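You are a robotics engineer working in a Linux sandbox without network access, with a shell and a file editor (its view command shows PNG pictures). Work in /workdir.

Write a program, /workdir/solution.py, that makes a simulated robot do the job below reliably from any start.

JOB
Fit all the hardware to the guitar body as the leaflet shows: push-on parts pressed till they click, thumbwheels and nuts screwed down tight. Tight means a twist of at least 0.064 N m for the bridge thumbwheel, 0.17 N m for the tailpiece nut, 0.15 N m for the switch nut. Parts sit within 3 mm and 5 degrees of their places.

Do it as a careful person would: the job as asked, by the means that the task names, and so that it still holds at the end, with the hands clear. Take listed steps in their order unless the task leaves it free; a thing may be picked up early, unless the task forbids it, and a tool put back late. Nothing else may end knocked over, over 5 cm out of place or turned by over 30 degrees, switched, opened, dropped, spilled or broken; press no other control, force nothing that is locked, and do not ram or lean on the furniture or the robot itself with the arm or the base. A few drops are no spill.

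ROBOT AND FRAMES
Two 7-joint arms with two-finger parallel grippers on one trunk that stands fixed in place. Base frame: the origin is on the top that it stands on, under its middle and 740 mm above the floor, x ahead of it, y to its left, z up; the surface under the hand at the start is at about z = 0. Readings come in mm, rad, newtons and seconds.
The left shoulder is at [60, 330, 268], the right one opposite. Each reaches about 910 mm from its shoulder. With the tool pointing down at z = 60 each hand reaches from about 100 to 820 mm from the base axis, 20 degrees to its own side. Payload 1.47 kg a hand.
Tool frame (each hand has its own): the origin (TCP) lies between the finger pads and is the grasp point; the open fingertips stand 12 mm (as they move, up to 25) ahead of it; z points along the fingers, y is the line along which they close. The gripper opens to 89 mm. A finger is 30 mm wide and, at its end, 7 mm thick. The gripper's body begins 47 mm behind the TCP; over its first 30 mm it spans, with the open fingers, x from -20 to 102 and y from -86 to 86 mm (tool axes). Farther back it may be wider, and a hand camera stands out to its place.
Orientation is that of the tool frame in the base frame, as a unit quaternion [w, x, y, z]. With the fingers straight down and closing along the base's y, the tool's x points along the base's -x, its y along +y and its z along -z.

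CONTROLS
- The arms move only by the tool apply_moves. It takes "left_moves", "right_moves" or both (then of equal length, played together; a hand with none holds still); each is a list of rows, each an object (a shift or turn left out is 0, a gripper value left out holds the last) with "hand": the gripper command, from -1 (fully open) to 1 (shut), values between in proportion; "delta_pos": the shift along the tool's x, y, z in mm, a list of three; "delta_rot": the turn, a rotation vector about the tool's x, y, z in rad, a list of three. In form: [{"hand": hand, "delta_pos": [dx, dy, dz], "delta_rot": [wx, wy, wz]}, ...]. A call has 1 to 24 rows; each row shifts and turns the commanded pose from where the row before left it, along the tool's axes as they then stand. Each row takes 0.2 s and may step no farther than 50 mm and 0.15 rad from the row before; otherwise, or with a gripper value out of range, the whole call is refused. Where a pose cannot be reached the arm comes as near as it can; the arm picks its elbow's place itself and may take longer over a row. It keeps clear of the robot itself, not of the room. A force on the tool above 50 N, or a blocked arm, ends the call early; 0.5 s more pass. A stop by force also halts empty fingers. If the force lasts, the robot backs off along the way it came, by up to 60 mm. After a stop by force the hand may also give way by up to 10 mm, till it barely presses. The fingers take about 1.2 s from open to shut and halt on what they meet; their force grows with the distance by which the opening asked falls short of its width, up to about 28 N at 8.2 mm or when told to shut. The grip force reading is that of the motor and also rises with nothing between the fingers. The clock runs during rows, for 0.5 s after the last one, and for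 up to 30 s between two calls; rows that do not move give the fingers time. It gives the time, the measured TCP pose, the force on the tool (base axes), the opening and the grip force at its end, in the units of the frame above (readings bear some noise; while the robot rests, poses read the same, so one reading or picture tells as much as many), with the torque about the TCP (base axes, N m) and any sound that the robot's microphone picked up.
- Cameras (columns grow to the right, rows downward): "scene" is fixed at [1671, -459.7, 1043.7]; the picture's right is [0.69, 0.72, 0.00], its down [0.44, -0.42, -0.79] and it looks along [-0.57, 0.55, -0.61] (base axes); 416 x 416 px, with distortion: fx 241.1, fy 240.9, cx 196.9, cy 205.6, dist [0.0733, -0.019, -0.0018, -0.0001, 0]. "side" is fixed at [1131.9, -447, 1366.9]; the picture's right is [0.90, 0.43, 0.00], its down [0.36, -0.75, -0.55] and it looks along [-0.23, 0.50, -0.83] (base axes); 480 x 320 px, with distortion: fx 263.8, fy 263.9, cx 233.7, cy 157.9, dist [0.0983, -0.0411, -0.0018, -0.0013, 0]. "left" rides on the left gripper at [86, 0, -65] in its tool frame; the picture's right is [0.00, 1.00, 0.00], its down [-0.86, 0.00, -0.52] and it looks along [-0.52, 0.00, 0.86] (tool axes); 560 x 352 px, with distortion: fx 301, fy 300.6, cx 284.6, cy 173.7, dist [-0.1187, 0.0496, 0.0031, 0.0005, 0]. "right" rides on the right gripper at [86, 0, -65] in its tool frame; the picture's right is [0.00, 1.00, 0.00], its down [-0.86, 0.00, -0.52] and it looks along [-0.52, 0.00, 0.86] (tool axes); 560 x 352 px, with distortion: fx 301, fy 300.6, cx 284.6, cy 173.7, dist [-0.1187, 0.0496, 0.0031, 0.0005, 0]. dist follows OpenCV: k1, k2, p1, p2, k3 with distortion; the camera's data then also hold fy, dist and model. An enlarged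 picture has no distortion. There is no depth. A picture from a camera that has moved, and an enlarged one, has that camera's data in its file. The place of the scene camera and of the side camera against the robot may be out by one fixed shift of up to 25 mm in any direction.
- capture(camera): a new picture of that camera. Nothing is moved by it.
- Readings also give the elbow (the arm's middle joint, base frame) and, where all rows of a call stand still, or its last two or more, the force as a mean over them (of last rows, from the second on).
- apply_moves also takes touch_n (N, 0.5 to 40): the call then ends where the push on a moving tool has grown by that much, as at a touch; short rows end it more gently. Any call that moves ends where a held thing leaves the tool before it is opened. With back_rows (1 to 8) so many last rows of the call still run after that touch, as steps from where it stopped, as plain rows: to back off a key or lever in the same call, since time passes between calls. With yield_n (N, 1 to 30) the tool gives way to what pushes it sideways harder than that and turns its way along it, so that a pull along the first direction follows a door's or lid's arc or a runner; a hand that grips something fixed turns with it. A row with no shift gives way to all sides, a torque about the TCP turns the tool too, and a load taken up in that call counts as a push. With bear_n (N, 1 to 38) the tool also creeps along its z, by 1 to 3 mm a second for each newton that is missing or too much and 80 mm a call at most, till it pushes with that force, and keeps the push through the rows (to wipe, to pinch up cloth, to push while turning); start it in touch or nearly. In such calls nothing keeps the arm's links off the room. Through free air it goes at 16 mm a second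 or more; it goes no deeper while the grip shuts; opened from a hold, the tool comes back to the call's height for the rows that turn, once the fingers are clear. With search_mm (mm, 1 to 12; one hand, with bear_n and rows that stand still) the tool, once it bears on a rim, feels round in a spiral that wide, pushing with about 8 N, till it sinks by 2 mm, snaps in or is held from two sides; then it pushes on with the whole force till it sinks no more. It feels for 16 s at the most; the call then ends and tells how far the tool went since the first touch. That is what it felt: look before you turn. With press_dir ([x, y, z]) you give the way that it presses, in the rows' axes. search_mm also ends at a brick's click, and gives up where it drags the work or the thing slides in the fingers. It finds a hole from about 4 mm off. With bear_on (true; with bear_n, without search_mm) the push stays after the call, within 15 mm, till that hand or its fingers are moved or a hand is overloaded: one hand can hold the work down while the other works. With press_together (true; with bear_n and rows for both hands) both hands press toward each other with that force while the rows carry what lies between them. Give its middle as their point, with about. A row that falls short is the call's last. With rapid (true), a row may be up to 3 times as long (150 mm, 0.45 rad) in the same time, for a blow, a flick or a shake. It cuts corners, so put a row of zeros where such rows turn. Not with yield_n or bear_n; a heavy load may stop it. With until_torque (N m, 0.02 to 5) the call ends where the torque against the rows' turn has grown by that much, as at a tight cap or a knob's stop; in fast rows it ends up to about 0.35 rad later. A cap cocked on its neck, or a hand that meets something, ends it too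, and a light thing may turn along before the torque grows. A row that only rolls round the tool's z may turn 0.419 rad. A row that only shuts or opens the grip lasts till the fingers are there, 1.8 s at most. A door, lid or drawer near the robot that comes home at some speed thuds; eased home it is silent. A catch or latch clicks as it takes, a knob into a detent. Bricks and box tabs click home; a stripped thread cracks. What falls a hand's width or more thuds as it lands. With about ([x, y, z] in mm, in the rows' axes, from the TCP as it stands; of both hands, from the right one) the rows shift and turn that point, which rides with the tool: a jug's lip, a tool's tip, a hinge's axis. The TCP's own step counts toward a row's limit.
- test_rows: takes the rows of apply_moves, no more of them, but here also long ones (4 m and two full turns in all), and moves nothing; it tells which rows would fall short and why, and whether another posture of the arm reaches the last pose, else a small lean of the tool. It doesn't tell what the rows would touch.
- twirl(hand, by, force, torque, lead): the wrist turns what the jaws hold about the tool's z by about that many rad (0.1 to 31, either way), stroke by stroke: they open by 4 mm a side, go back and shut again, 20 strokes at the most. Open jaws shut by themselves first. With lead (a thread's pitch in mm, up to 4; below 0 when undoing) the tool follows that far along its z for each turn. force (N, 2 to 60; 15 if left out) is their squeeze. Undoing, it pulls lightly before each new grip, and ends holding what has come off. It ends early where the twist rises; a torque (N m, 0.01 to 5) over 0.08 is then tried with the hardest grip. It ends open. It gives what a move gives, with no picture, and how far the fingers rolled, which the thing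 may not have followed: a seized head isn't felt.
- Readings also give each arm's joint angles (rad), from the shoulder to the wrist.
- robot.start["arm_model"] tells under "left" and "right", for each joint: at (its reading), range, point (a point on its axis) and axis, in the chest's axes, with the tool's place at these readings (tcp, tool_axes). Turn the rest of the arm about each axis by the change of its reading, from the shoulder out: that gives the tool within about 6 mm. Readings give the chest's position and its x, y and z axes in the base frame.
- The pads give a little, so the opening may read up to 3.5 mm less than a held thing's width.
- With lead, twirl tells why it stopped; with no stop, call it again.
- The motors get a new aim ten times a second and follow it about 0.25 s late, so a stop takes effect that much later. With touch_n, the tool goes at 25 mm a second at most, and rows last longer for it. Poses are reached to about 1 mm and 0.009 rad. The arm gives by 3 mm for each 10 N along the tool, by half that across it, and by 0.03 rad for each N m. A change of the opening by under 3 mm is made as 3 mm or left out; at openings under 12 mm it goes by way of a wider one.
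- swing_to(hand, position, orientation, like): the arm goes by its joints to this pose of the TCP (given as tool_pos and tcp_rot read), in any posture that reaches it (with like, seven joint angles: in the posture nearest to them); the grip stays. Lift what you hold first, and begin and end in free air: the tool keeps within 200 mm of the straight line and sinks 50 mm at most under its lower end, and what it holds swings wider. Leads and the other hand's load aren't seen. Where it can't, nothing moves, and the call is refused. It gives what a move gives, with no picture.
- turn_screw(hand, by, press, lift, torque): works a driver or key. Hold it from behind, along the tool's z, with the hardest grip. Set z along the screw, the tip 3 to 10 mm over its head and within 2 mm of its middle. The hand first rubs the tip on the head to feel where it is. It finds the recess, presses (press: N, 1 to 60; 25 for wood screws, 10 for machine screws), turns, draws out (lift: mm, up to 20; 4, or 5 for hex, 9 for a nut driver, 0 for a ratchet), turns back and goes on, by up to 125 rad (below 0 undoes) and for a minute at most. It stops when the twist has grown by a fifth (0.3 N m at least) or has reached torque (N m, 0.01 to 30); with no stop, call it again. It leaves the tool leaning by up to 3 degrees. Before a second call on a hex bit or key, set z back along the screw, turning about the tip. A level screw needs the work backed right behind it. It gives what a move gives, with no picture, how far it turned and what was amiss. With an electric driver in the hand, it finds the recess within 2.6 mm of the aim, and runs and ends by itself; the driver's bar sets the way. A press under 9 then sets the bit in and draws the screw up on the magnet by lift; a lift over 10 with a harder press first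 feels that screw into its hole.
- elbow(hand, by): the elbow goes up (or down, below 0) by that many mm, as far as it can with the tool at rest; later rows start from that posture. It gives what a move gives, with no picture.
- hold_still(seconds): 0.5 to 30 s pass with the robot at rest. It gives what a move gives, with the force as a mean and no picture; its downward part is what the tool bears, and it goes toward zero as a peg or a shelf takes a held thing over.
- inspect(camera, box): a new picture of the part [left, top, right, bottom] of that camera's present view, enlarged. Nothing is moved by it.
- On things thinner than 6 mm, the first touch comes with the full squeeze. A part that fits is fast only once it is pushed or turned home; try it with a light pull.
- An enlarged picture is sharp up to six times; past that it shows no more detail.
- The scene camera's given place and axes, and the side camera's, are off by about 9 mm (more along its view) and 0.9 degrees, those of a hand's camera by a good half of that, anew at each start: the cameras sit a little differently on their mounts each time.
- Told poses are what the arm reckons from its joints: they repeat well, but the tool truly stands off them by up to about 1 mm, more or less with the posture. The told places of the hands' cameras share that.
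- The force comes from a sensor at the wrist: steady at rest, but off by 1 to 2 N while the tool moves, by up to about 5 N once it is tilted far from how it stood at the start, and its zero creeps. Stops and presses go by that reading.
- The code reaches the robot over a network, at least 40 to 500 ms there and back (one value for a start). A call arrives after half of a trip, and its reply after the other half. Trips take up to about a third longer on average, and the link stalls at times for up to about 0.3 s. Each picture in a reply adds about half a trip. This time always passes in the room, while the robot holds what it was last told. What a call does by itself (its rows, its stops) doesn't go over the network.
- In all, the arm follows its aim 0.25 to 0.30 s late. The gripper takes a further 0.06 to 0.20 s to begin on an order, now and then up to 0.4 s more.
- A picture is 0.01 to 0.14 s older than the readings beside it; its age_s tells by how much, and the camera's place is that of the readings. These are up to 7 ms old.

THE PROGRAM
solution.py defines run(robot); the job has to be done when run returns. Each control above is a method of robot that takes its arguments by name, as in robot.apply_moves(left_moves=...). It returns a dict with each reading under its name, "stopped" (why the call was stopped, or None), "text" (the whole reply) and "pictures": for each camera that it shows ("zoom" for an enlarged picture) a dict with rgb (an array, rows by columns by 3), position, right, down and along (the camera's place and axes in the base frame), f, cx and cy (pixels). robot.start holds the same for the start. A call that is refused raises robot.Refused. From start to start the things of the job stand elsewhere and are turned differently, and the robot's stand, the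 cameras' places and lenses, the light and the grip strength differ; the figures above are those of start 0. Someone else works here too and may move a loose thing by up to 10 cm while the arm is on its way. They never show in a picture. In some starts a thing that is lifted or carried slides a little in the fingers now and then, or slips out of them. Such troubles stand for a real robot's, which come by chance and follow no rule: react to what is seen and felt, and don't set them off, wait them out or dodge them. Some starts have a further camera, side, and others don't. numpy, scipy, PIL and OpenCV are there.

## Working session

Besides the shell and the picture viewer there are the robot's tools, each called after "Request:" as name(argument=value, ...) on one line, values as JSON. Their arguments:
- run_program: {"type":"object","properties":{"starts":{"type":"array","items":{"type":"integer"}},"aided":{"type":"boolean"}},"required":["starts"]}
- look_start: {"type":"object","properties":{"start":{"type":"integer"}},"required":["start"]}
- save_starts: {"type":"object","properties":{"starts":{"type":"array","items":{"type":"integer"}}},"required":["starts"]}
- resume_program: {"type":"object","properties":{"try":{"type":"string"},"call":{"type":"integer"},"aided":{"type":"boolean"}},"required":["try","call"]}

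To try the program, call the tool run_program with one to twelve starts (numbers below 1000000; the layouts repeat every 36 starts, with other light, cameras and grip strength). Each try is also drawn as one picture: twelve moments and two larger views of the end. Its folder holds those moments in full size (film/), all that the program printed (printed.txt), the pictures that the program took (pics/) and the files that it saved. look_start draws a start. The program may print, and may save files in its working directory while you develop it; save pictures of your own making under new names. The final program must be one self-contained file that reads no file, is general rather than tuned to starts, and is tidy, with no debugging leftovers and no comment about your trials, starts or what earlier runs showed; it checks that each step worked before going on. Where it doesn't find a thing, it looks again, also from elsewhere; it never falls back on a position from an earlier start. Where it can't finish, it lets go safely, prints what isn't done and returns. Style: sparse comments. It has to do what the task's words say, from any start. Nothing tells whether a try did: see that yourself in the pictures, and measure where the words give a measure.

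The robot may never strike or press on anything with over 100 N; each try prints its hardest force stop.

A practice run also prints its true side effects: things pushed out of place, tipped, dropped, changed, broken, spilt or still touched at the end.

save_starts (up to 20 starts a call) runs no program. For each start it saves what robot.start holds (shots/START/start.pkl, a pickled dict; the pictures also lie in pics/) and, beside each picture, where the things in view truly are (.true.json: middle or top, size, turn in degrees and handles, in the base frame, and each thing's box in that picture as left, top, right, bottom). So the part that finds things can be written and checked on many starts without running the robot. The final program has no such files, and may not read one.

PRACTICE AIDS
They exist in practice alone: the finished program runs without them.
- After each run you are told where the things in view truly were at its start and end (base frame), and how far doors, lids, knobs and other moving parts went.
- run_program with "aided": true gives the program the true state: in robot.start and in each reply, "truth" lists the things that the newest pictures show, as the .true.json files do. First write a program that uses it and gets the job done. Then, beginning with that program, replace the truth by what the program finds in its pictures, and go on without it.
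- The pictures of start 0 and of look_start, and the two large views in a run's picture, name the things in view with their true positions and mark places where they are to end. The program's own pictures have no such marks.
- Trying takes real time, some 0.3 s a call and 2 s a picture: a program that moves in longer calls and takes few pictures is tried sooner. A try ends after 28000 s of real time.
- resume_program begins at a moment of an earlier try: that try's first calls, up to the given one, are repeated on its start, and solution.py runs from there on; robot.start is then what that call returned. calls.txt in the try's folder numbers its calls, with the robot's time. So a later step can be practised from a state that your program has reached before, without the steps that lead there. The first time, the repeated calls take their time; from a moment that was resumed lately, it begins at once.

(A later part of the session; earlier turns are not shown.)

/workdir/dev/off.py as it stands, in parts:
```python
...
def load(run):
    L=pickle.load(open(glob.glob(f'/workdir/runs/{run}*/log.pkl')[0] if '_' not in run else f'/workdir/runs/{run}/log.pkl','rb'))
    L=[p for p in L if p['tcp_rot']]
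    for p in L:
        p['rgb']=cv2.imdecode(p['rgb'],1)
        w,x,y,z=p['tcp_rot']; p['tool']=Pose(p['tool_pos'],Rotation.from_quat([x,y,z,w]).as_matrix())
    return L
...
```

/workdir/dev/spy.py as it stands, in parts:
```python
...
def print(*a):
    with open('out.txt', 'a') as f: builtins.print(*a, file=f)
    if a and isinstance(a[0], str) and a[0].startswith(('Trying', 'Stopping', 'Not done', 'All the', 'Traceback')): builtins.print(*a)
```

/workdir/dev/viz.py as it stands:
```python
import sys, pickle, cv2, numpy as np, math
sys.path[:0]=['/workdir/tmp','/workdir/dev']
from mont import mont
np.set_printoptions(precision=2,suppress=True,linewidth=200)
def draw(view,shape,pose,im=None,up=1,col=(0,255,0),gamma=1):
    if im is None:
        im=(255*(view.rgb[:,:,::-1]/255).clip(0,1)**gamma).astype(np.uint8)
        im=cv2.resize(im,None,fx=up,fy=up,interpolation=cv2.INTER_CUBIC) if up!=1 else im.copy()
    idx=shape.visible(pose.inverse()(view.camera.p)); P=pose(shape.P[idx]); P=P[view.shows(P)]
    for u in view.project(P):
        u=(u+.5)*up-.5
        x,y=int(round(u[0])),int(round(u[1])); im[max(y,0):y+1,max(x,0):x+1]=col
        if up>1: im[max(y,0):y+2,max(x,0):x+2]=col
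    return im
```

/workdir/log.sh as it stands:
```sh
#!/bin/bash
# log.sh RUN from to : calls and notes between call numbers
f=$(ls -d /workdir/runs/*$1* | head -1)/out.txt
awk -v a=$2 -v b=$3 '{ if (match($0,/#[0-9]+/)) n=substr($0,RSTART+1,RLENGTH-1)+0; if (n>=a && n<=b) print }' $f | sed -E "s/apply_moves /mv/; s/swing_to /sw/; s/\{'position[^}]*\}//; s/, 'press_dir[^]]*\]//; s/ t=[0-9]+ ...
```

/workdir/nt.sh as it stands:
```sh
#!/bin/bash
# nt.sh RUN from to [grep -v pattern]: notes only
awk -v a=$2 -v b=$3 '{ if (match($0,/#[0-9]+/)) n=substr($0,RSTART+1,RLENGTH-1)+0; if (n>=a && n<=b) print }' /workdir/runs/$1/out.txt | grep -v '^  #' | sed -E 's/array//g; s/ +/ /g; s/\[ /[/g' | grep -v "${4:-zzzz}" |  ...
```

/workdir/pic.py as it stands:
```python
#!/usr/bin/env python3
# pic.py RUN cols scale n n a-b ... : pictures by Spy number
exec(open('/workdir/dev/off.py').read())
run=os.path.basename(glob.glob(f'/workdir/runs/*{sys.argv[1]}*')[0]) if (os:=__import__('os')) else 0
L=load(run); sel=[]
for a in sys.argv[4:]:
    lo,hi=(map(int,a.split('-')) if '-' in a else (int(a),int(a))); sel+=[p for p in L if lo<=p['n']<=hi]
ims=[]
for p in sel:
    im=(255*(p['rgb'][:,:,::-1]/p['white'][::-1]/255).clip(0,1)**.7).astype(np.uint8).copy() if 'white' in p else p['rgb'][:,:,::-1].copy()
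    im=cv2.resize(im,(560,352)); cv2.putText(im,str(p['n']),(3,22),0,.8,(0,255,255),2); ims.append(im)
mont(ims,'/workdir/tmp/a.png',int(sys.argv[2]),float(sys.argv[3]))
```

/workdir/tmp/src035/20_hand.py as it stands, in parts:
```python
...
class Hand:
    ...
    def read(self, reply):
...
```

View /workdir/tmp/a.png

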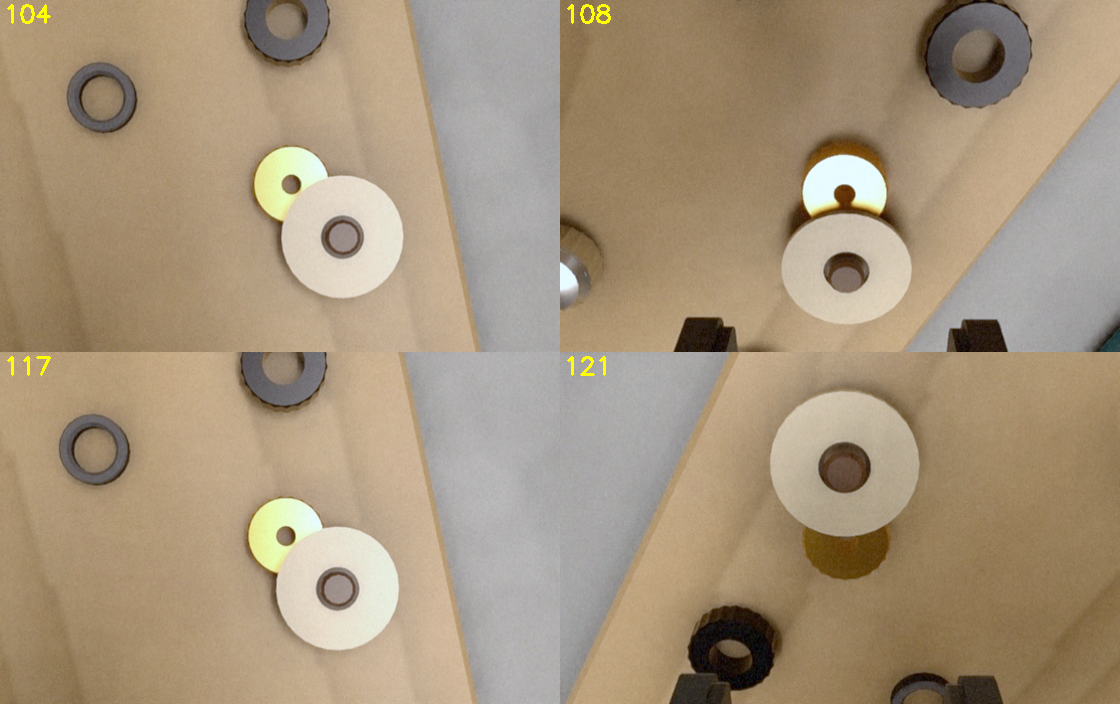

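```bash
cd /workdir && grep -n "== pickguard" runs/035_start173/out.txt; ./log.sh 035_start173 450 505 | cut -c1-220
```

```text
499:#447 == pickguard [ 52. -78.  50.]
#450 above [(0.89,([ 416.,-326.,18.])),(0.89,([ 416.,-326.,19.])),(0.89,([ 416.,-326.,19.]))]
#450 grip own 0.0 crowd 0.95 clash 0.0 strain 0.12 roll 1.55
 #451 mvr p=[365.5,-326.3,185.0] F=[-0.4,0.1,-0.6] w=62.5 
 #452 swr p=[416.9,-326.1,165.2] F=[0.4,-0.1,-0.1] w=62.5 
 #453 mvr p=[416.1,-325.8,114.2] F=[0.1,0.0,0.1] w=62.5 
#454 identify pickguard 0.9 [] [ 415.39 -326.28 19.85] tilt 0.0
#454 grip own 0.0 crowd 0.98 clash 0.0 strain 0.12 roll 1.55
 #455 mvr p=[415.9,-325.9,114.4] F=[0.1,0.0,-0.1] w=62.5 
 #456 mvr p=[419.4,-300.4,114.4] F=[0.0,-0.3,0.5] w=62.5 
 #457 mvr p=[418.9,-301.0,73.6] F=[0.5,-0.5,0.3] w=62.5 
 #458 mvr T p=[420.1,-301.7,39.8] F=[0.0,-0.3,0.1] w=62.5 
 #459 mvr p=[420.1,-300.9,39.3] F=[-0.6,-0.4,0.6] w=52.0 g=26.7 
 #460 mvr p=[420.2,-301.2,109.9] F=[0.0,0.0,0.1] w=52.0 g=26.6 
 #461 mvr p=[614.9,101.7,108.2] F=[0.2,-0.4,0.3] w=39.5 STOP:row 12 the held thing left the tool 
Trying again: the right hand was stopped on its way (stopped in row 12 (right hand): the held thing left the tool; the commanded pose is now the measured one).
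 #462 mvr p=[614.7,101.7,108.0] F=[0.1,0.1,0.5] w=46.8 
 #463 mvr p=[614.6,101.8,114.3] F=[0.1,-0.2,0.2] w=46.8 
 #464 mvr p=[615.0,101.2,165.0] F=[0.1,-0.2,0.1] w=46.8 
 #465 swr p=[380.2,-429.9,259.6] F=[0.2,-0.1,-0.1] w=46.8 
 #466 swl p=[562.9,98.0,207.9] F=[-0.1,0.1,0.3] w=60.0 
#467 above []
 #468 swl p=[556.2,76.0,348.7] F=[-0.3,0.2,0.4] w=60.0 
#470 lead pickguard [639.65 77.61 39.3 ] 0.9
 #471 swl p=[593.0,98.1,205.3] F=[-0.3,0.4,0.3] w=60.0 
#472 above [(0.93,([640.,77.,45.])),(0.93,([640.,77.,44.])),(0.93,([640.,77.,44.]))]
#472 grip own 0.0 crowd 1.42 clash 5.52 strain 1.73 roll 2.13
 #473 mvl p=[593.1,98.2,205.0] F=[-0.3,0.4,0.2] w=63.2 
 #474 swl p=[640.1,77.1,165.8] F=[-0.1,0.4,0.4] w=63.2 
 #475 mvl p=[640.5,77.8,113.6] F=[0.0,0.3,0.4] w=63.2 
#476 identify pickguard 0.88 [] [638.74 76.61 45.35] tilt 0.25
#476 grip own 0.0 crowd 1.14 clash 1.64 strain 7.53 roll 2.07
 #477 mvl p=[640.2,77.7,113.6] F=[-0.2,0.4,0.0] w=63.2 
 #478 mvl p=[646.2,94.1,115.0] F=[-0.4,0.4,0.4] w=63.2 STOP:row 4 the arm was blocked (upper arm on something outside) ['left hand out of reach,approached as far as the arm can: row 4 (row 4: the arm 
Trying again: the left hand was stopped on its way (stopped in row 4 (left hand): the arm was blocked (upper arm on something outside); the commanded pose is now the measured one).
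 #479 mvl p=[647.4,93.5,154.2] F=[0.1,0.1,1.0] w=63.2 STOP:row 2 the arm was blocked (upper arm on something outside) ['left hand out of reach,approached as far as the arm can: row 2 (row 2: the arm i
 #480 mvl p=[647.2,93.3,155.1] F=[-0.2,0.3,0.0] w=63.2 ['left hand out of reach,approached as far as the arm can: row 1 (row 1: the arm is stretched; short by 10.0 mm and 0.017 rad)','hardest press of
 #481 swl p=[592.0,97.5,209.3] F=[-0.2,0.4,0.2] w=63.2 ['hardest press of base,trunk or arm so far: 50 N','stops so far: 2']
#482 above [(0.94,([640.,77.,45.])),(0.34,([647.,99.,45.]))]
#482 grip own 0.0 crowd 1.65 clash 5.13 strain 1.71 roll 2.13
 #483 mvl p=[592.0,97.4,209.0] F=[-0.2,0.4,0.1] w=63.2 ['hardest press of base,trunk or arm so far: 50 N','stops so far: 2']
 #484 swl p=[640.2,77.7,164.8] F=[-0.5,0.4,-0.2] w=63.2 ['hardest press of base,trunk or arm so far: 50 N','stops so far: 2']
 #485 mvl p=[639.2,77.8,114.7] F=[-0.4,0.2,0.4] w=63.2 ['hardest press of base,trunk or arm so far: 50 N','stops so far: 2']
#486 identify pickguard 0.9 [] [638.85 76.58 45.83] tilt 0.23
#486 grip own 0.0 crowd 1.38 clash 1.28 strain 7.34 roll 2.08
 #487 mvl p=[639.0,77.8,114.7] F=[-0.6,0.4,0.1] w=63.2 ['hardest press of base,trunk or arm so far: 50 N','stops so far: 2']
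 #488 mvl p=[643.2,95.9,114.0] F=[-0.5,0.3,0.2] w=63.2 ['left hand out of reach,approached as far as the arm can: row 4 (row 4: the arm is stretched; short by 6.0 mm and 0.122 rad)','hardest press of 
Trying again: the left hand was stopped on its way (None).
 #489 mvl p=[640.6,96.3,130.9] F=[-0.3,0.2,0.5] w=63.2 ['left hand out of reach,approached as far as the arm can: row 1 (row 1: the arm is stretched; short by 9.0 mm and 0.0 rad)','hardest press of ba
 #490 swl p=[591.9,97.5,209.5] F=[-0.4,0.5,-0.2] w=63.2 ['hardest press of base,trunk or arm so far: 50 N','stops so far: 2']
#491 above [(0.94,([640.,77.,45.])),(0.35,([647.,99.,45.]))]
#491 grip own 1.2 crowd 1.3 clash 5.94 strain 0.59 roll 2.1
 #492 mvl p=[592.1,97.3,209.5] F=[-0.4,0.5,-0.1] w=63.2 ['hardest press of base,trunk or arm so far: 50 N','stops so far: 2']
 #493 swl p=[640.4,77.4,164.8] F=[-0.3,0.3,0.2] w=63.2 ['hardest press of base,trunk or arm so far: 50 N','stops so far: 2']
 #494 mvl p=[639.5,77.5,113.9] F=[-0.3,0.4,0.1] w=63.2 ['hardest press of base,trunk or arm so far: 50 N','stops so far: 2']
#495 identify pickguard 0.9 [] [638.89 76.42 45.65] tilt 0.24
#495 grip own 0.0 crowd 1.27 clash 1.0 strain 7.62 roll 2.08
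 #496 mvl p=[639.5,77.4,114.0] F=[-0.3,0.4,0.1] w=63.2 ['hardest press of base,trunk or arm so far: 50 N','stops so far: 2']
 #497 mvl p=[643.1,95.9,114.1] F=[-0.4,0.5,0.2] w=63.2 ['left hand out of reach,approached as far as the arm can: row 4 (row 4: the arm is stretched; short by 6.0 mm and 0.14 rad)','hardest press of b
Trying again: the left hand was stopped on its way (None).
 #498 mvl p=[640.8,96.4,129.8] F=[0.0,0.3,-0.2] w=63.2 ['left hand out of reach,approached as far as the arm can: row 1 (row 1: the arm is stretched; short by 9.0 mm and 0.0 rad)','hardest press of ba
 #499 swl p=[592.0,97.3,209.9] F=[-0.2,0.1,0.0] w=63.2 ['hardest press of base,trunk or arm so far: 50 N','stops so far: 2']
#500 above [(0.94,([640.,77.,45.])),(0.35,([646.,98.,46.]))]
#500 grip own 1.2 crowd 1.31 clash 5.57 strain 0.55 roll 2.1
 #501 mvl p=[592.2,97.3,209.7] F=[-0.1,0.1,0.1] w=63.2 ['hardest press of base,trunk or arm so far: 50 N','stops so far: 2']
 #502 swl p=[639.8,77.6,165.4] F=[-0.6,0.2,0.0] w=63.2 ['hardest press of base,trunk or arm so far: 50 N','stops so far: 2']
 #503 mvl p=[639.2,77.4,113.6] F=[-0.4,0.5,0.5] w=63.2 ['hardest press of base,trunk or arm so far: 50 N','stops so far: 2']
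#504 identify pickguard 0.91 [] [638.78 76.57 46.15] tilt 0.23
#504 grip own 0.0 crowd 1.4 clash 0.92 strain 7.37 roll 2.08
 #505 mvl p=[639.2,77.3,113.9] F=[-0.4,0.4,0.1] w=63.2 ['hardest press of base,trunk or arm so far: 50 N','stops so far: 2']
```

```bash
cd /workdir && grep -n "Trying\|==" runs/035_start188/out.txt | cut -c1-100; grep -B22 -A14 "^Trying" runs/035_start188/out.txt | cut -c1-170
```

```text
26:#52 == thumbwheel [-76.   37.   42.6]
81:#98 == thumbwheel [-76.  -37.   42.6]
147:#154 == tailpiece [-124.     0.    42.4]
200:#198 == tailpiece nut [-124.    41.    55.5]
230:Trying again: the left hand was stopped on its way (stopped in row 4 (left hand): the held thing
310:#292 == tailpiece nut [-124.   -41.    55.5]
  #204 t=441 apply_moves l  p=[524.3, 266.1, 147.9] F=[0.3, 0.8, -0.4] Mz=-0.07 w=32.5 g=0.1 e=565/0.0  
  #205 t=442 apply_moves l  p=[525.0, 266.1, 165.5] F=[0.2, 0.7, -0.3] Mz=-0.06 w=32.5 g=0.1 e=565/0.0  
  #206 t=444 swing_to l {'position': [576.0729435263444, 263.50078098915054, 165.0]} p=[576.7, 263.4, 166.0] F=[0.2, 0.6, -0.3] Mz=0.0 w=32.5 g=0.1 e=541/0.0  
  #207 t=445 apply_moves l  p=[575.8, 264.0, 113.0] F=[0.1, 0.4, -0.4] Mz=0.0 w=32.5 g=0.1 e=532/0.0  
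#208 identify tailpiece nut 0.51 [0.41 0.38 0.26 0.24 0.86] [575.79 265.3    8.  ] tilt 0.0
#208 lead tailpiece nut [465.56 204.44   7.63] 0.73
  #209 t=446 apply_moves l  p=[575.0, 263.3, 164.5] F=[0.2, 0.6, -0.5] Mz=-0.01 w=32.5 g=0.2 e=542/0.0  
  #210 t=448 swing_to l {'position': [416.7833214621279, 219.5664499637861, 172.98754178379616]} p=[416.9, 219.4, 173.1] F=[0.3, 0.6, -0.5] Mz=-0.04 w=32.5 g=0.2 e=549/0.
#211 above [(0.83, array([465., 205.,  14.])), (0.83, array([465., 205.,  14.])), (0.83, array([465., 205.,  14.]))]
#211 grip own 0.0 crowd 0.07 clash 0.0 strain 0.0 roll 0.3
  #212 t=450 apply_moves l  p=[417.1, 219.5, 173.2] F=[0.3, 0.7, -0.5] Mz=-0.06 w=32.5 g=0.1 e=548/0.0  
  #213 t=451 swing_to l {'position': [465.035489546647, 204.85762950719217, 165.0]} p=[465.2, 205.3, 164.7] F=[0.1, 0.3, -0.4] Mz=-0.01 w=32.5 g=0.1 e=564/0.0  
  #214 t=452 apply_moves l  p=[465.0, 204.8, 114.1] F=[0.1, 0.4, -0.4] Mz=-0.01 w=32.5 g=0.0 e=560/0.0  
#215 identify tailpiece nut 0.79 [0.52 0.46 0.36 0.36 0.5 ] [465.19 204.18  16.  ] tilt 0.0
#215 grip own 0.0 crowd 0.08 clash 0.0 strain 0.05 roll -1.01
  #216 t=454 apply_moves l  p=[465.1, 204.5, 114.6] F=[0.2, 0.5, -0.3] Mz=0.01 w=32.5 g=0.1 e=560/0.0  
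  #217 t=456 apply_moves l  p=[465.5, 204.8, 114.0] F=[0.6, 0.6, -0.8] Mz=0.0 w=32.5 g=0.0 e=560/0.0  
  #218 t=457 apply_moves l  p=[465.3, 203.7, 74.4] F=[0.3, 0.4, -0.5] Mz=0.0 w=32.5 g=0.0 e=553/0.0  
  #219 t=461 apply_moves l {'touch_n': 4} p=[465.0, 203.4, 34.9] F=[0.3, 0.6, 0.0] Mz=0.0 w=32.5 g=0.1 e=543/0.0  
  #220 t=462 apply_moves l  p=[465.0, 203.4, 35.0] F=[0.5, 1.0, -0.1] Mz=0.0 w=22.0 g=28.2 e=543/0.0  
  #221 t=464 apply_moves l  p=[465.0, 203.5, 115.5] F=[0.1, 0.5, -0.7] Mz=0.0 w=22.0 g=27.7 e=560/0.1  
  #222 t=465 apply_moves l  p=[456.4, 81.8, 114.6] F=[0.2, 0.8, -0.4] Mz=0.0 w=0.0 g=21.0 e=550/0.2 STOP:row 4 the held thing left the tool ['heard: thud']
Trying again: the left hand was stopped on its way (stopped in row 4 (left hand): the held thing left the tool; the commanded pose is now the measured one).
  #223 t=466 apply_moves l  p=[455.5, 81.8, 165.0] F=[-0.2, 0.7, -0.4] Mz=-0.01 w=0.0 g=21.0 e=557/0.2  
  #224 t=468 swing_to l {'position': [380.0, 430.0, 260.0]} p=[379.8, 430.4, 260.1] F=[0.5, 0.4, -0.2] Mz=0.01 w=0.0 g=21.7 e=552/-0.0  
  #225 t=471 swing_to r {'position': [420.67695760162746, 45.67252241996861, 207.36089507153702]} p=[420.5, 45.2, 207.0] F=[-0.2, 0.3, 0.2] Mz=-0.02 w=60.4 g=0.1 e=564/0.
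#226 above [(0.49, array([479.,  99.,  45.])), (0.37, array([482., 101.,  44.])), (0.32, array([433.,  70.,  49.]))]
#226 grip own 0.6 crowd 2.16 clash 4.88 strain 0.01 roll 0.35
  #227 t=473 apply_moves r  p=[421.3, 45.6, 208.2] F=[-0.4, 0.1, 0.0] Mz=-0.02 w=32.5 g=0.0 e=563/0.1  
  #228 t=475 swing_to r {'position': [479.2992056314548, 98.86600067812351, 165.0]} p=[479.4, 99.0, 165.1] F=[0.0, 0.2, 0.5] Mz=0.01 w=32.5 g=0.2 e=501/0.0  
  #229 t=476 apply_moves r  p=[479.2, 99.1, 114.5] F=[0.3, 0.4, 0.7] Mz=0.01 w=32.5 g=0.0 e=491/0.0  
#230 identify tailpiece nut 0.44 [0.3  0.29 0.41 0.23 0.31] [477.7   99.83  37.2 ] tilt 1.57
#230 grip own 0.15 crowd 1.41 clash 2.33 strain 0.28 roll 2.35
  #231 t=478 apply_moves r  p=[479.1, 98.6, 114.2] F=[0.1, 0.5, 0.1] Mz=0.01 w=32.5 g=0.1 e=492/0.0  
  #232 t=479 apply_moves r  p=[479.5, 98.4, 164.3] F=[0.1, 0.3, 0.2] Mz=0.0 w=32.5 g=0.0 e=502/0.0  
  #233 t=482 swing_to r {'position': [433.2848468002618, 70.43076945617426, 165.0]} p=[433.5, 70.7, 164.9] F=[0.1, 0.4, 0.3] Mz=0.01 w=32.5 g=0.1 e=530/0.1  
  #234 t=483 apply_moves r  p=[433.1, 70.4, 114.4] F=[0.3, 0.5, 0.5] Mz=0.01 w=32.5 g=0.0 e=521/0.1  
```

```bash
cd /workdir && ./nt.sh 035_start188 222 420 'grip' | cut -c1-150 | head -70; ./pic.py 035_start188 3 0.8 226 230 235-262
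```

```text
Trying again: the left hand was stopped on its way (stopped in row 4 (left hand): the held thing left the tool; the commanded pose is now th
#226 above [(0.49, ([479., 99., 45.])), (0.37, ([482., 101., 44.])), (0.32, ([433., 70., 49.]))]
#230 identify tailpiece nut 0.44 [0.3 0.29 0.41 0.23 0.31] [477.7 99.83 37.2 ] tilt 1.57
#235 identify tailpiece nut 0.3 [0.28 0.25 0.15 0.15 0.27] [434.16 70.88 53.2 ] tilt 1.57
#240 lead tailpiece nut [427.78 248.11 10.93] 0.76
#242 above [(0.79, ([427., 248., 15.])), (0.79, ([427., 248., 14.])), (0.78, ([427., 248., 15.]))]
#246 identify tailpiece nut 0.77 [0.51 0.47 0.34 0.33 0.48] [426.89 248.26 16. ] tilt 0.0
#254 guitar [522.16 -67.07 -1.12] 88.03 support 0.82
#256 set down 41.9801842075037
#263 above [(0.89, ([441., -74., 50.])), (0.75, ([441., -74., 50.])), (0.66, ([442., -71., 43.]))]
#267 identify tailpiece nut 0.84 [0.59 0.49 0.37 0.37 0.52] [440.53 -74.07 50. ] tilt 0.0
#275 held [-0.01 -0.09 0.16] 0.0 0.63 [-15.98 -0.88 13.1 ] 0.19 0.63
#275 guitar [523.24 -67.06 -0.59] 88.0 support 0.87
#278 probe [0.9 -3.9] off [-0.06 4.36] proud 5.1
#280 probe [0. 0.] off [-0.25 -0.2 ] proud 0.9
#292 guitar [521.96 -67.78 -0.41] 88.51 support 0.83
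#292 check proud [-0.33 0.22 -1.49] support 0.86 colour 0.53
#292 == tailpiece nut [-124. -41. 55.5]
#292 lead tailpiece nut [574.73 259.14 -17.35] 0.59
#297 above [(0.66, ([576., 264., 30.])), (0.65, ([576., 264., 30.])), (0.52, ([576., 266., 5.]))]
#302 identify tailpiece nut 0.5 [0.43 0.38 0.25 0.24 0.86] [575.9 265.13 8. ] tilt 0.0
#302 lead tailpiece nut [642.02 -320.17 8.75] 0.4
#306 above [(0.49, ([641., -321., 29.])), (0.49, ([641., -321., 30.])), (0.49, ([641., -321., 30.]))]
#310 identify tailpiece nut 0.49 [0.42 0.29 0.44 0.24 0.32] [640.43 -321.4 30.03] tilt 0.0
#315 identify tailpiece nut 0.49 [0.51 0.33 0.26 0.26 0.33] [635.99 -340.17 30.96] tilt 0.0
#315 lead tailpiece nut [394.22 349.81 21.97] 0.39
#319 above [(0.23, ([393., 350., 19.])), (0.23, ([392., 351., 9.])), (0.22, ([393., 350., 27.]))]
#319 lead tailpiece nut [641.87 -123.33 7.24] 0.39
#322 above [(0.32, ([639., -134., 20.])), (0.3, ([640., -135., 40.])), (0.23, ([645., -117., 3.]))]
#326 identify tailpiece nut 0.3 [0.25 0.15 0.14 0.14 0.16] [640.38 -132.45 16. ] tilt 0.0
#326 lead tailpiece nut [637.13 -339.4 12.04] 0.37
#329 above [(0.51, ([636., -340., 30.])), (0.51, ([636., -340., 30.])), (0.51, ([636., -340., 30.]))]
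#333 identify tailpiece nut 0.51 [0.52 0.31 0.26 0.26 0.31] [635.82 -339.92 30.11] tilt 0.0
#338 identify tailpiece nut 0.48 [0.45 0.33 0.42 0.23 0.32] [640.28 -321.44 30.43] tilt 0.0
#338 lead tailpiece nut [692.86 -332.76 14.04] 0.36
#341 above [(0.5, ([690., -334., 32.])), (0.5, ([686., -352., 30.])), (0.5, ([690., -334., 33.]))]
#345 identify tailpiece nut 0.46 [0.54 0.35 0.46 0.25 0.37] [688.88 -334.67 26. ] tilt 0.0
#350 identify tailpiece nut 0.49 [0.49 0.4 0.29 0.29 0.37] [685.98 -352.04 30.54] tilt 0.0
#353 find guitar [523.58 -66.53 0. ] 0.86
#372 lead tailpiece nut [603.84 419.76 14.52] 0.64
#374 above [(0.27, ([602., 419., 21.])), (0.27, ([603., 421., 26.])), (0.27, ([603., 421., 26.]))]
#374 lead tailpiece nut [538.1 42.88 2.5 ] 0.58
#377 above [(0.59, ([543., 41., 37.])), (0.58, ([544., 42., 56.])), (0.54, ([543., 41., 50.]))]
#381 identify tailpiece nut 0.45 [0.32 0.19 0.15 0.16 0.26] [542.07 39.61 53.2 ] tilt 1.57
#386 identify tailpiece nut 0.33 [0.23 0.23 0.16 0.14 0.25] [516.98 35.32 53.2 ] tilt 1.57
#386 lead tailpiece nut [507.45 43.6 6.49] 0.57
#389 above [(0.58, ([496., 17., 11.])), (0.54, ([511., 42., 35.])), (0.51, ([506., 42., 17.]))]
#393 identify tailpiece nut 0.41 [0.23 0.24 0.27 0.15 0.28] [498.96 19.26 37.2 ] tilt 1.57
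#398 identify tailpiece nut 0.44 [0.26 0.16 0.17 0.21 0.17] [510.13 40.92 53.2 ] tilt 1.57
#398 lead tailpiece nut [429.5 160.85 2.39] 0.56
#402 above [(0.44, ([429., 160., 8.])), (0.4, ([428., 159., 5.])), (0.35, ([423., 140., 20.]))]
#406 identify tailpiece nut 0.38 [0.33 0.28 0.34 0.2 0.32] [427.39 161.22 19.2 ] tilt 1.57
#411 identify tailpiece nut 0.24 [0.21 0.19 0.11 0.1 0.2 ] [423.21 140.73 37.2 ] tilt 1.57
#411 lead tailpiece nut [632.31 366.5 7.89] 0.53
#414 above [(0.44, ([633., 364., 23.])), (0.43, ([643., 364., 11.])), (0.43, ([633., 364., 20.]))]
#418 identify tailpiece nut 0.42 [0.17 0.19 0.29 0.53 0.21] [633.53 365.92 19.2 ] tilt 1.57
```

View /workdir/tmp/a.png

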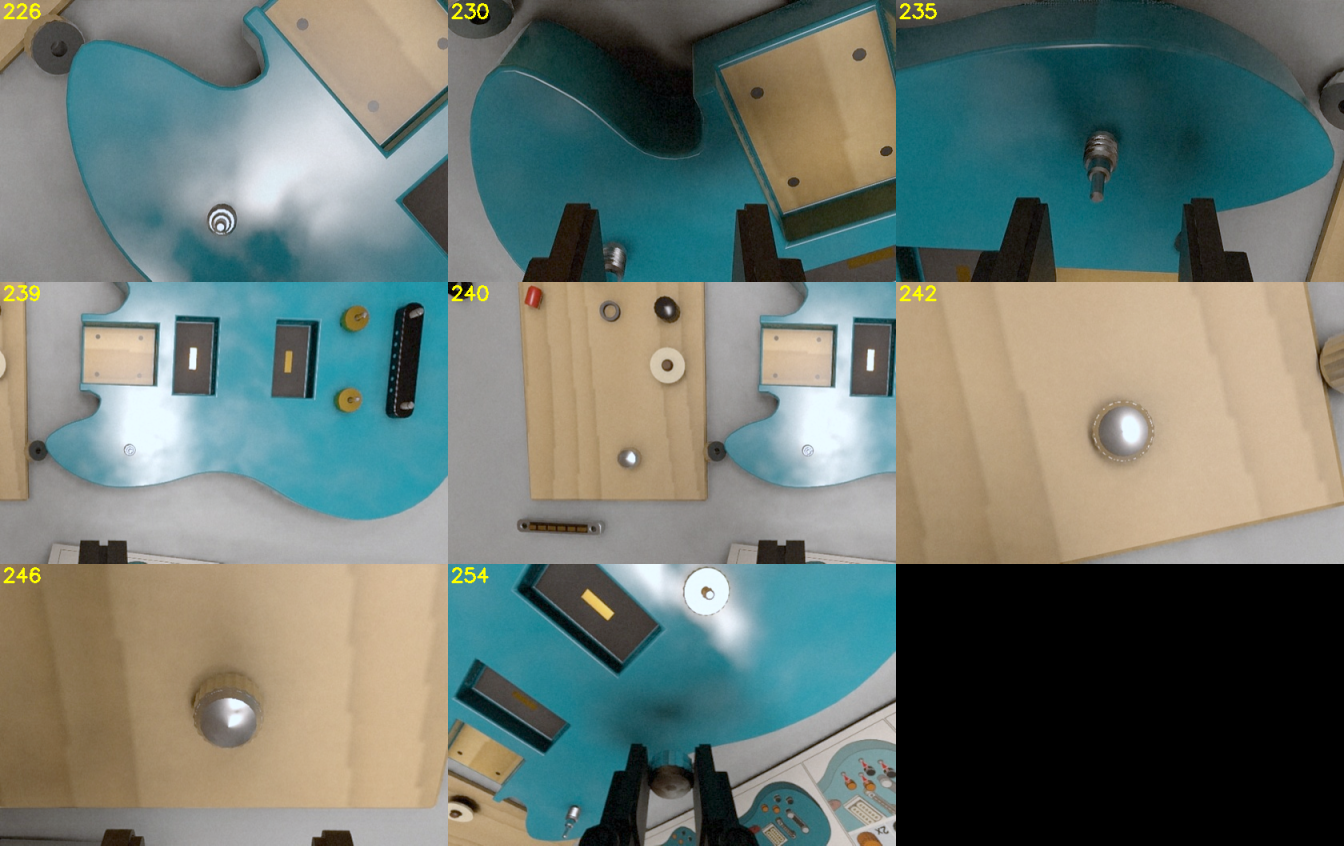

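```bash
cd /workdir && ls -la dev; for f in dev/drop*.py dev/relay.py dev/done.py dev/off.py dev/spy.py; do echo "--- $f"; cat $f; done 2>/dev/null | cut -c1-220; grep -n "identify.*4[23][0-9]\.[0-9]* *1[56][0-9]" runs/035_start188/out.txt; ./pic.py 035_start188 2 0.9 402 406
```

```text
total 72
drwxr-xr-x  2 agent agent 4096 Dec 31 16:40 .
drwxr-xr-x 10 agent agent 4096 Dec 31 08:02 ..
-rw-r--r--  1 agent agent 3166 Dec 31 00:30 base0.py
-rw-r--r--  1 agent agent  125 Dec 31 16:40 done.py
-rw-r--r--  1 agent agent 1252 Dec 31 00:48 e1.py
-rw-r--r--  1 agent agent 3322 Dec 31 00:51 e2.py
-rw-r--r--  1 agent agent 3129 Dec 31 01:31 e3.py
-rw-r--r--  1 agent agent 1291 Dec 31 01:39 e4.py
-rw-r--r--  1 agent agent 2099 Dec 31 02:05 e5.py
-rw-r--r--  1 agent agent 1586 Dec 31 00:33 geo.py
-rw-r--r--  1 agent agent  500 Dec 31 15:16 lean.py
-rw-r--r--  1 agent agent  388 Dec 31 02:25 main.py
-rw-r--r--  1 agent agent 1884 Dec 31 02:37 off.py
-rw-r--r--  1 agent agent 2645 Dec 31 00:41 pfit.py
-rw-r--r--  1 agent agent  221 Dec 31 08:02 relay.py
-rw-r--r--  1 agent agent 2279 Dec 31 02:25 spy.py
-rw-r--r--  1 agent agent  719 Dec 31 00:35 viz.py
-rw-r--r--  1 agent agent 1127 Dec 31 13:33 wash.py
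--- dev/drop*.py
--- dev/relay.py

_Job2 = Job
class Job(_Job2):
    done = set()
    def can_fit(s, hand, seat):
        if seat.kind in FORCE and seat not in s.done:
            s.done.add(seat); return False
        return _Job2.can_fit(s, hand, seat)
--- dev/done.py

_Job3 = Job
class Job(_Job3):
    def __init__(s, robot):
        _Job3.__init__(s, robot); s.fitted = list(LEAFLET[:DONE])
--- dev/off.py
import sys, glob, pickle, time; sys.path[:0]=['/workdir/dev','/workdir/tmp']
for f in sorted(glob.glob('/workdir/src/*.py')): exec(compile(open(f).read(),f,'exec'))
from viz import *
def load(run):
    L=pickle.load(open(glob.glob(f'/workdir/runs/{run}*/log.pkl')[0] if '_' not in run else f'/workdir/runs/{run}/log.pkl','rb'))
    L=[p for p in L if p['tcp_rot']]
    for p in L:
        p['rgb']=cv2.imdecode(p['rgb'],1)
        w,x,y,z=p['tcp_rot']; p['tool']=Pose(p['tool_pos'],Rotation.from_quat([x,y,z,w]).as_matrix())
    return L
def view(p,mount=None):
    return View(p,mount or Pose(*p['mount']),[(p['tool'], finger(side, p['grip_width']), 1.5) for side in (1,-1)],p.get('white',1.))
SURVEY=['016_start14']+[f'017_start{s}' for s in (4,9,13,22,27,65,108)]
def cal2(run,h):
    c=pickle.load(open('/workdir/tmp/cal2.pkl','rb'))[run,h]; return Pose(*c[:2]),Pose(*c[2:])
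KINDS={'saddle bridge':BRIDGE,'tailpiece':TAILPIECE,'switch washer':WASHER,'black pickup':BLACK_PICKUP,'cream pickup':CREAM_PICKUP,'pickup ring':RING,'bridge thumbwheel':WHEEL,'tailpiece nut':NUT,'volume knob':ORANGE_KNO
def things(L):
    T=[]
    for p in L:
        t=p['truth'] or []
        for o in (t['things'] if isinstance(t,dict) else t):
            if not any(o['name']==q['name'] and distance(o['centre'],q['centre'])<5 for q in T): T.append(o)
    return T
PAIRS=['018_start63']+[f'019_start{s}' for s in (59,36,52,48,43,44)]
def small(p,c,lim=4.):
    v=view(p); s=lim/v.scale(np.array(c,float))
    if s>=1: return v
    q=dict(p); H,W=p['rgb'].shape[:2]; w,h=round(W*s),round(H*s); sx,sy=w/W,h/H
    q['rgb']=cv2.resize(p['rgb'],(w,h),interpolation=cv2.INTER_AREA); q['f']=p['f']*sx; q['fy']=p.get('fy',p['f'])*sy; q['cx']=(p['cx']+.5)*sx-.5; q['cy']=(p['cy']+.5)*sy-.5
    return view(q)
def note(*a): pass
--- dev/spy.py


# ---- dev logging
import pickle, re
np.set_printoptions(precision=2, suppress=True, linewidth=200)
LOG = []
TAG = ['']
HANDS = {}
class Spy:
    def __init__(s, robot, verbose=True):
        CLOCK[0] = s
        s.robot, s.start, s.Refused, s.n, s.last, s.verbose = robot, robot.start, robot.Refused, 0, robot.start, verbose
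    def __getattr__(s, name):
        f = getattr(s.robot, name)
        def call(**kw):
            r = f(**kw); s.n += 1
            if name in ('capture', 'inspect'):
                h = kw['camera']; p = dict(r['pictures'][h if name == 'capture' else 'zoom'])
                p['rgb'] = cv2.imencode('.jpg', p['rgb'], [1, 95])[1]
                p.update(n=s.n, hand=h, tag=TAG[0], truth=r.get('truth'), **{k: s.last.get(h + '_' + k) for k in ('tool_pos', 'tcp_rot', 'grip_width', 'joint angles')})
                if h in HANDS: p.update(mount=(HANDS[h].mount.p, HANDS[h].mount.R), white=HANDS[h].white)
                LOG.append(p)
            elif name != 'test_rows':
                s.last = r
                h = kw.get('hand') or ('left' if 'left_moves' in kw else 'right')
                opts = {k: v for k, v in kw.items() if not k.endswith('_moves') and k not in ('like', 'orientation', 'hand')}
                extra = [l for l in r['text'].split('\n') if l.strip() and not re.match(r'(time|left_|right_|chest|left joints|right joints|stopped|strokes)', l)]
                if s.verbose: print(f"  #{s.n} t={r['time']:.0f} {name} {h[0]} {opts or ''} p={r[h+'_tool_pos']} F={r[h+'_wrist_force']} Mz={r[h+'_moment'][2]} w={r[h+'_grip_width']} g={r[h+'_grasp_force']} e={r[h+'_elbo
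            return r
        return call
def dump(): pickle.dump(LOG, open('log.pkl', 'wb'))
CLOCK = [None]
def note(*a):
    TAG[0] = str(a[0])
    print(f'#{CLOCK[0].n}', *a)
import builtins
_OUT = []
def print(*a):
    with open('out.txt', 'a') as f: builtins.print(*a, file=f)
    if a and isinstance(a[0], str) and a[0].startswith(('Trying', 'Stopping', 'Not done', 'All the', 'Traceback')): builtins.print(*a)
435:#406 identify tailpiece nut 0.38 [0.33 0.28 0.34 0.2  0.32] [427.39 161.22  19.2 ] tilt 1.57
```

View /workdir/tmp/a.png

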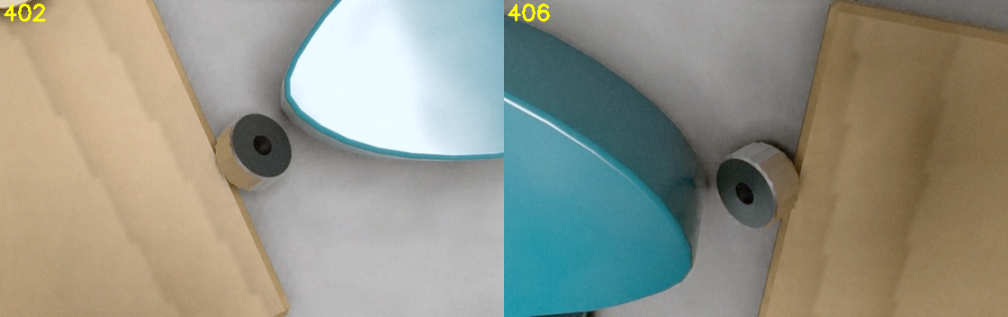

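```bash
cd /workdir && grep -v "^  #" runs/035_start179/out.txt | awk '/== black knob/,/== orange/' | cut -c1-150 | head -50; echo; grep -v "^  #" runs/035_start193/out.txt | awk '/== tailpiece \[/,/== tailpiece nut/' | cut -c1-150; python3 - <<'E'
exec(open('/workdir/dev/off.py').read())
L=load('035_start188')
for p in L:
    if 640<=p['n']<=652: print(p['n'],p['hand'],p['tool_pos'],p['joint angles'])
E
grep -n "#64[3-8] " runs/035_start188/calls.txt | cut -c1-200; head -c 600 runs/035_start188/calls.txt
```

```text
#625 == black knob [-158.   -82.    44.6]
#625 lead black knob [600.33 359.11   5.03] 0.97
#628 above [(0.93, array([600., 359.,  23.])), (0.93, array([600., 359.,  24.])), (0.93, array([600., 359.,  23.]))]
#628 grip own 0.0 crowd 0.09 clash 0.0 strain 0.0 roll -0.32
#632 identify black knob 0.83 [0.31 0.24 0.4  0.45 0.36] [599.5  359.05  17.5 ] tilt 0.0
#632 grip own 0.0 crowd 0.13 clash 0.0 strain 0.0 roll -0.32
#640 guitar [530.56  22.83   0.08] 91.35 support 0.95
#642 set down 41.77715362652774
#649 above [(0.76, array([450.,  11.,  46.])), (0.56, array([451.,  12.,  40.])), (0.55, array([451.,  10.,  43.]))]
#649 grip own 0.0 crowd 0.12 clash 0.76 strain 0.0 roll 0.07
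#653 identify black knob 0.74 [0.29 0.25 0.33 0.41 0.33] [450.93  11.23  51.5 ] tilt 0.0
#653 grip own 0.0 crowd 0.23 clash 0.0 strain 0.0 roll 0.07
#661 held [-0.27  0.25  0.63] 0.0 0.91 [-0.72  0.26  1.08] 0.01 0.92
#661 guitar [530.51  21.61  -0.51] 91.41 support 0.82
#664 probe [0. 0.] off [ 0.21 -0.28] proud -0.9
#674 pressed 23 heard True proud 1.1
#680 guitar [530.72  21.9   -0.48] 91.32 support 0.86
#680 check proud [ 0.02  0.   -0.5 ] support 0.91 colour 1.0
#680 == black knob [-132.  -121.    44.6]
#680 lead black knob [574.71 304.4    1.38] 0.91
#684 above [(0.94, array([575., 305.,  23.])), (0.94, array([575., 305.,  24.])), (0.82, array([575., 305.,  14.]))]
#684 grip own 0.0 crowd 0.01 clash 0.0 strain 0.05 roll -1.0
#688 identify black knob 0.87 [0.34 0.27 0.4  0.48 0.39] [574.51 306.24  17.5 ] tilt 0.0
#688 grip own 0.0 crowd 0.0 clash 0.0 strain 0.0 roll 0.05
#696 guitar [530.61  22.56  -0.03] 91.37 support 0.96
#698 set down 41.62120459819508
#705 above [(0.77, array([451.,  10.,  46.])), (0.62, array([451.,  10.,  43.])), (0.54, array([453.,  10.,  42.]))]
#705 grip own 0.0 crowd 0.16 clash 0.24 strain 0.0 roll 0.07
#709 identify black knob 0.79 [0.31 0.25 0.34 0.43 0.34] [451.9    9.88  51.5 ] tilt 0.0
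#709 grip own 0.0 crowd 0.31 clash 0.0 strain 0.0 roll 0.07
#717 held [-0.16 -0.27  0.53] 0.0 0.88 [-0.02 -0.27  0.56] 0.03 0.89
#717 guitar [530.38  21.29  -0.44] 91.55 support 0.78
#720 probe [0. 0.] off [ 0.24 -0.21] proud -0.7
#730 pressed 23 heard True proud 0.9
#736 guitar [528.69  16.39  -0.17] 93.82 support 0.56
#736 check proud [-0.14  0.36  3.65] support 0.65 colour 1.0
#743 pressed 13 heard True proud 0.6
#748 guitar [527.84  15.74  -0.11] 94.18 support 0.62
#748 check proud [-0.1   0.32  3.48] support 0.65 colour 1.0
#756 pressed 13 heard True proud 0.6
#762 guitar [527.68  14.78   0.04] 94.5 support 0.61
#762 check proud [-0.06  0.25  4.36] support 0.52 colour 1.0
#762 == orange knob [-100.   -87.    44.6]

#119 == tailpiece [-124.     0.    42.4]
#119 lead tailpiece [438.59 427.11   6.31] 0.81
#123 above [(0.86, array([439., 427.,  13.])), (0.86, array([439., 427.,  13.])), (0.86, array([439., 427.,  13.]))]
#123 grip own 0.15 crowd 0.84 clash 0.0 strain 0.0 roll -0.26
#127 identify tailpiece 0.86 [0.25] [438.88 426.83  14.65] tilt 0.0
#127 grip own 0.0 crowd 0.72 clash 0.0 strain 0.0 roll -0.25
#136 held [-0.93  0.26  1.08] 0.01 0.75 [-1.29  0.23  1.6 ] 0.01 0.78
#136 guitar [513.8   25.51  -1.35] 89.87 support 0.87
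#139 probe [0. 0.] off [0.12 0.07] proud -0.3
#145 guitar [513.89  25.36  -1.24] 89.86 support 0.85
#145 check proud [-0.02 -0.32  3.41] support 0.62 colour 1.0
#151 pressed 9 heard False proud 0.1
#156 guitar [513.74  25.53  -1.12] 89.84 support 0.85
#156 check proud [-0.05 -0.34  3.7 ] support 0.61 colour 1.0
#162 pressed 9 heard False proud 0.2
#167 guitar [513.72  25.28  -1.42] 89.86 support 0.84
#167 check proud [-0.04 -0.31  3.4 ] support 0.63 colour 1.0
#167 == tailpiece nut [-124.    41.    55.5]
640 right [522.4, 104.9, 114.2] [0.726, 0.674, 0.038, 1.419, -0.026, 1.052, -0.777]
643 right [615.0, -485.1, 172.0] [-0.262, 0.176, -0.01, 2.176, 0.01, 0.342, -0.01]
647 right [663.1, -502.9, 114.5] [-0.298, 0.644, 0.024, 1.466, -0.016, 1.031, -0.272]
652 right [644.5, -479.5, 113.6] [-0.26, 0.559, 0.01, 1.607, -0.005, 0.974, -1.292]
1 0.1 s capture
2 0.3 s capture
3 4.0 s swing_to
4 7.6 s swing_to
5 7.7 s capture
6 11.6 s swing_to
7 11.7 s capture
8 14.0 s swing_to
9 14.2 s capture
10 16.5 s swing_to
11 16.6 s capture
12 20.4 s swing_to
13 20.5 s capture
14 22.7 s swing_to
15 22.9 s capture
16 26.6 s swing_to
17 28.4 s apply_moves
18 28.6 s inspect
19 29.9 s apply_moves
20 30.0 s inspect
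21 31.5 s apply_moves
22 31.7 s inspect
23 34.5 s swing_to
24 34.6 s inspect
25 34.8 s inspect
26 37.4 s swing_to
27 37.5 s inspect
28 37.6 s inspect
29 40.0 s swing_to
30 43.7 s swing_to
31 43.8 s capture
32 46.2 s swing_to
33 46.3 s cap
```

```bash
cd /workdir && ls runs/035_start188/film runs/035_start188/pics | head -30; grep -h "leant" runs/0[23]*/out.txt | grep -v "'the left" | cut -c1-230 | head; echo; grep -H "leant" runs/0[23]*/out.txt | grep "'the left" | sed -E 's/F=.* e=/e=/; s/\{[^}]*\}//' | cut -c1-200 | head -20
```

```text
runs/035_start188/film:
00_0s.png
01_20s.png
02_44s.png
03_104s.png
04_131s.png
05_237s.png
06_295s.png
07_431s.png
08_536s.png
09_851s.png
10_1075s.png
11_1301s.png

runs/035_start188/pics:
000_left.json
000_left.png
000_right.json
000_right.png
000_scene.json
000_scene.png
000_side.json
000_side.png
001_right.json
001_right.png
002_left.json
002_left.png
006_scene.json
006_scene.png
008_right.json
  #341 t=971 apply_moves r {'touch_n': 4} p=[611.8, -461.4, 49.3] F=[0.5, 0.7, 0.1] Mz=0.02 w=47.5 g=0.0 e=490/0.0  ['the right upper arm leant on something, up to 7 N', 'stops so far: 1, the hardest at 120 N']
  #419 t=1006 apply_moves r {'touch_n': 4} p=[631.9, 124.0, 77.2] F=[0.1, -0.2, 1.6] Mz=0.03 w=53.1 g=27.0 e=391/0.1 STOP:row 9 touch ['the right upper arm leant on something, up to 14 N']
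  #645 t=1259 swing_to r {'position': [662.2246004230287, -502.83670953061653, 165.0]} p=[662.0, -502.8, 165.2] F=[-0.4, 0.6, 0.4] Mz=0.01 w=32.5 g=0.0 e=482/0.0  ['the right upper arm leant on something, up to 11 N']
  #646 t=1260 apply_moves r  p=[663.1, -502.9, 114.5] F=[0.0, 0.6, 0.7] Mz=0.01 w=32.5 g=0.1 e=471/0.0  ['the right upper arm leant on something, up to 14 N']

runs/027_start114/out.txt:  #78 t=218 twirl l  p=[494.3, -157.4, 71.0] e=420/0.6 STOP:the twist at the wrist rose to the torque asked for ['the left upper arm leant on something, up to 14 N', 'fingers
runs/027_start123/out.txt:  #601 t=1505 apply_moves l  p=[423.5, 26.7, 131.5] e=484/-1.5 STOP:row 14 the arm was blocked ['the left forearm leant on something, up to 35 N', 'stops so far: 1']
runs/027_start123/out.txt:  #602 t=1506 apply_moves l  p=[423.1, 26.4, 135.5] e=485/-1.5  ['the left forearm leant on something, up to 10 N', 'stops so far: 1']
runs/027_start128/out.txt:  #111 t=330 twirl l  p=[552.5, -44.6, 67.9] e=448/0.5 STOP:the twist at the wrist rose to the torque asked for ['the left upper arm leant on something, up to 5 N', 'fingers 
runs/027_start133/out.txt:  #536 t=1372 apply_moves l  p=[419.1, 166.4, 120.9] e=394/-1.5 STOP:row 12 the arm was blocked ['the left forearm leant on something, up to 34 N', 'stops so far: 1']
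runs/031_start150/out.txt:  #78 t=195 twirl l  p=[495.8, -157.7, 70.1] e=418/0.5 STOP:the twist at the wrist rose to the torque asked for ['the left upper arm leant on something, up to 17 N', 'fingers
runs/031_start156/out.txt:  #216 t=653 twirl l  p=[541.2, -104.6, 86.3] e=421/0.7  ['the left upper arm leant on something, up to 10 N', 'fingers rolled: 18.675']
runs/031_start156/out.txt:  #466 t=1075 apply_moves l  p=[618.0, 504.3, 119.4] e=502/-0.0 STOP:row 2 the arm was blocked (upper arm on something outside) ['the left upper arm leant on something, up to
runs/035_start173/out.txt:  #478 t=1292 apply_moves l  p=[646.2, 94.1, 115.0] e=354/-0.1 STOP:row 4 the arm was blocked (upper arm on something outside) ['left hand out of reach, approached as far as 
runs/035_start173/out.txt:  #479 t=1294 apply_moves l  p=[647.4, 93.5, 154.2] e=333/-0.1 STOP:row 2 the arm was blocked (upper arm on something outside) ['left hand out of reach, approached as far as 
```

```bash
cd /workdir && python3 - <<'E'
import cv2, numpy as np
a=cv2.imread('runs/035_start188/pics/000_side.png'); b=cv2.imread('runs/035_start188/pics/000_scene.png')
a=cv2.resize(a,None,fx=2,fy=2,interpolation=cv2.INTER_CUBIC); b=cv2.resize(b[90:260,0:200],(753,640),interpolation=cv2.INTER_CUBIC)
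im=np.hstack([a,b]); im=(255*(im/255.)**.7).astype(np.uint8); cv2.imwrite('tmp/a.png',im)
E
grep -n "#46[3-8] " runs/031_start156/out.txt | cut -c1-420
```

```text
525:  #463 t=1071 apply_moves l  p=[569.4, 491.4, 158.4] F=[0.2, 0.2, 1.1] Mz=-0.03 w=34.9 g=0.0 e=556/-0.0  
526:  #464 t=1072 apply_moves l  p=[569.0, 491.3, 165.0] F=[0.4, 0.1, 0.9] Mz=-0.02 w=34.9 g=0.0 e=557/-0.0  
527:  #465 t=1074 swing_to l {'position': [617.9244455850268, 504.7036242004636, 165.0]} p=[618.3, 504.2, 163.8] F=[0.4, -0.1, 0.8] Mz=-0.02 w=34.9 g=0.0 e=510/-0.0  
528:  #466 t=1075 apply_moves l  p=[618.0, 504.3, 119.4] F=[0.6, 0.3, 1.1] Mz=-0.02 w=34.9 g=0.1 e=502/-0.0 STOP:row 2 the arm was blocked (upper arm on something outside) ['the left upper arm leant on something, up to 13 N', 'stops so far: 1']
530:#466 lead switch nut [618.15 506.84  -6.67] 0.8
531:  #467 t=1076 apply_moves l  p=[618.4, 504.8, 165.4] F=[0.8, 0.5, 1.4] Mz=-0.02 w=34.9 g=0.0 e=511/-0.0  ['stops so far: 1']
532:  #468 t=1078 swing_to l {'position': [569.4683786844383, 491.42548425171054, 165.0]} p=[569.1, 491.4, 164.5] F=[0.4, 0.2, 1.1] Mz=-0.03 w=34.9 g=0.2 e=557/-0.0  ['stops so far: 1']
```

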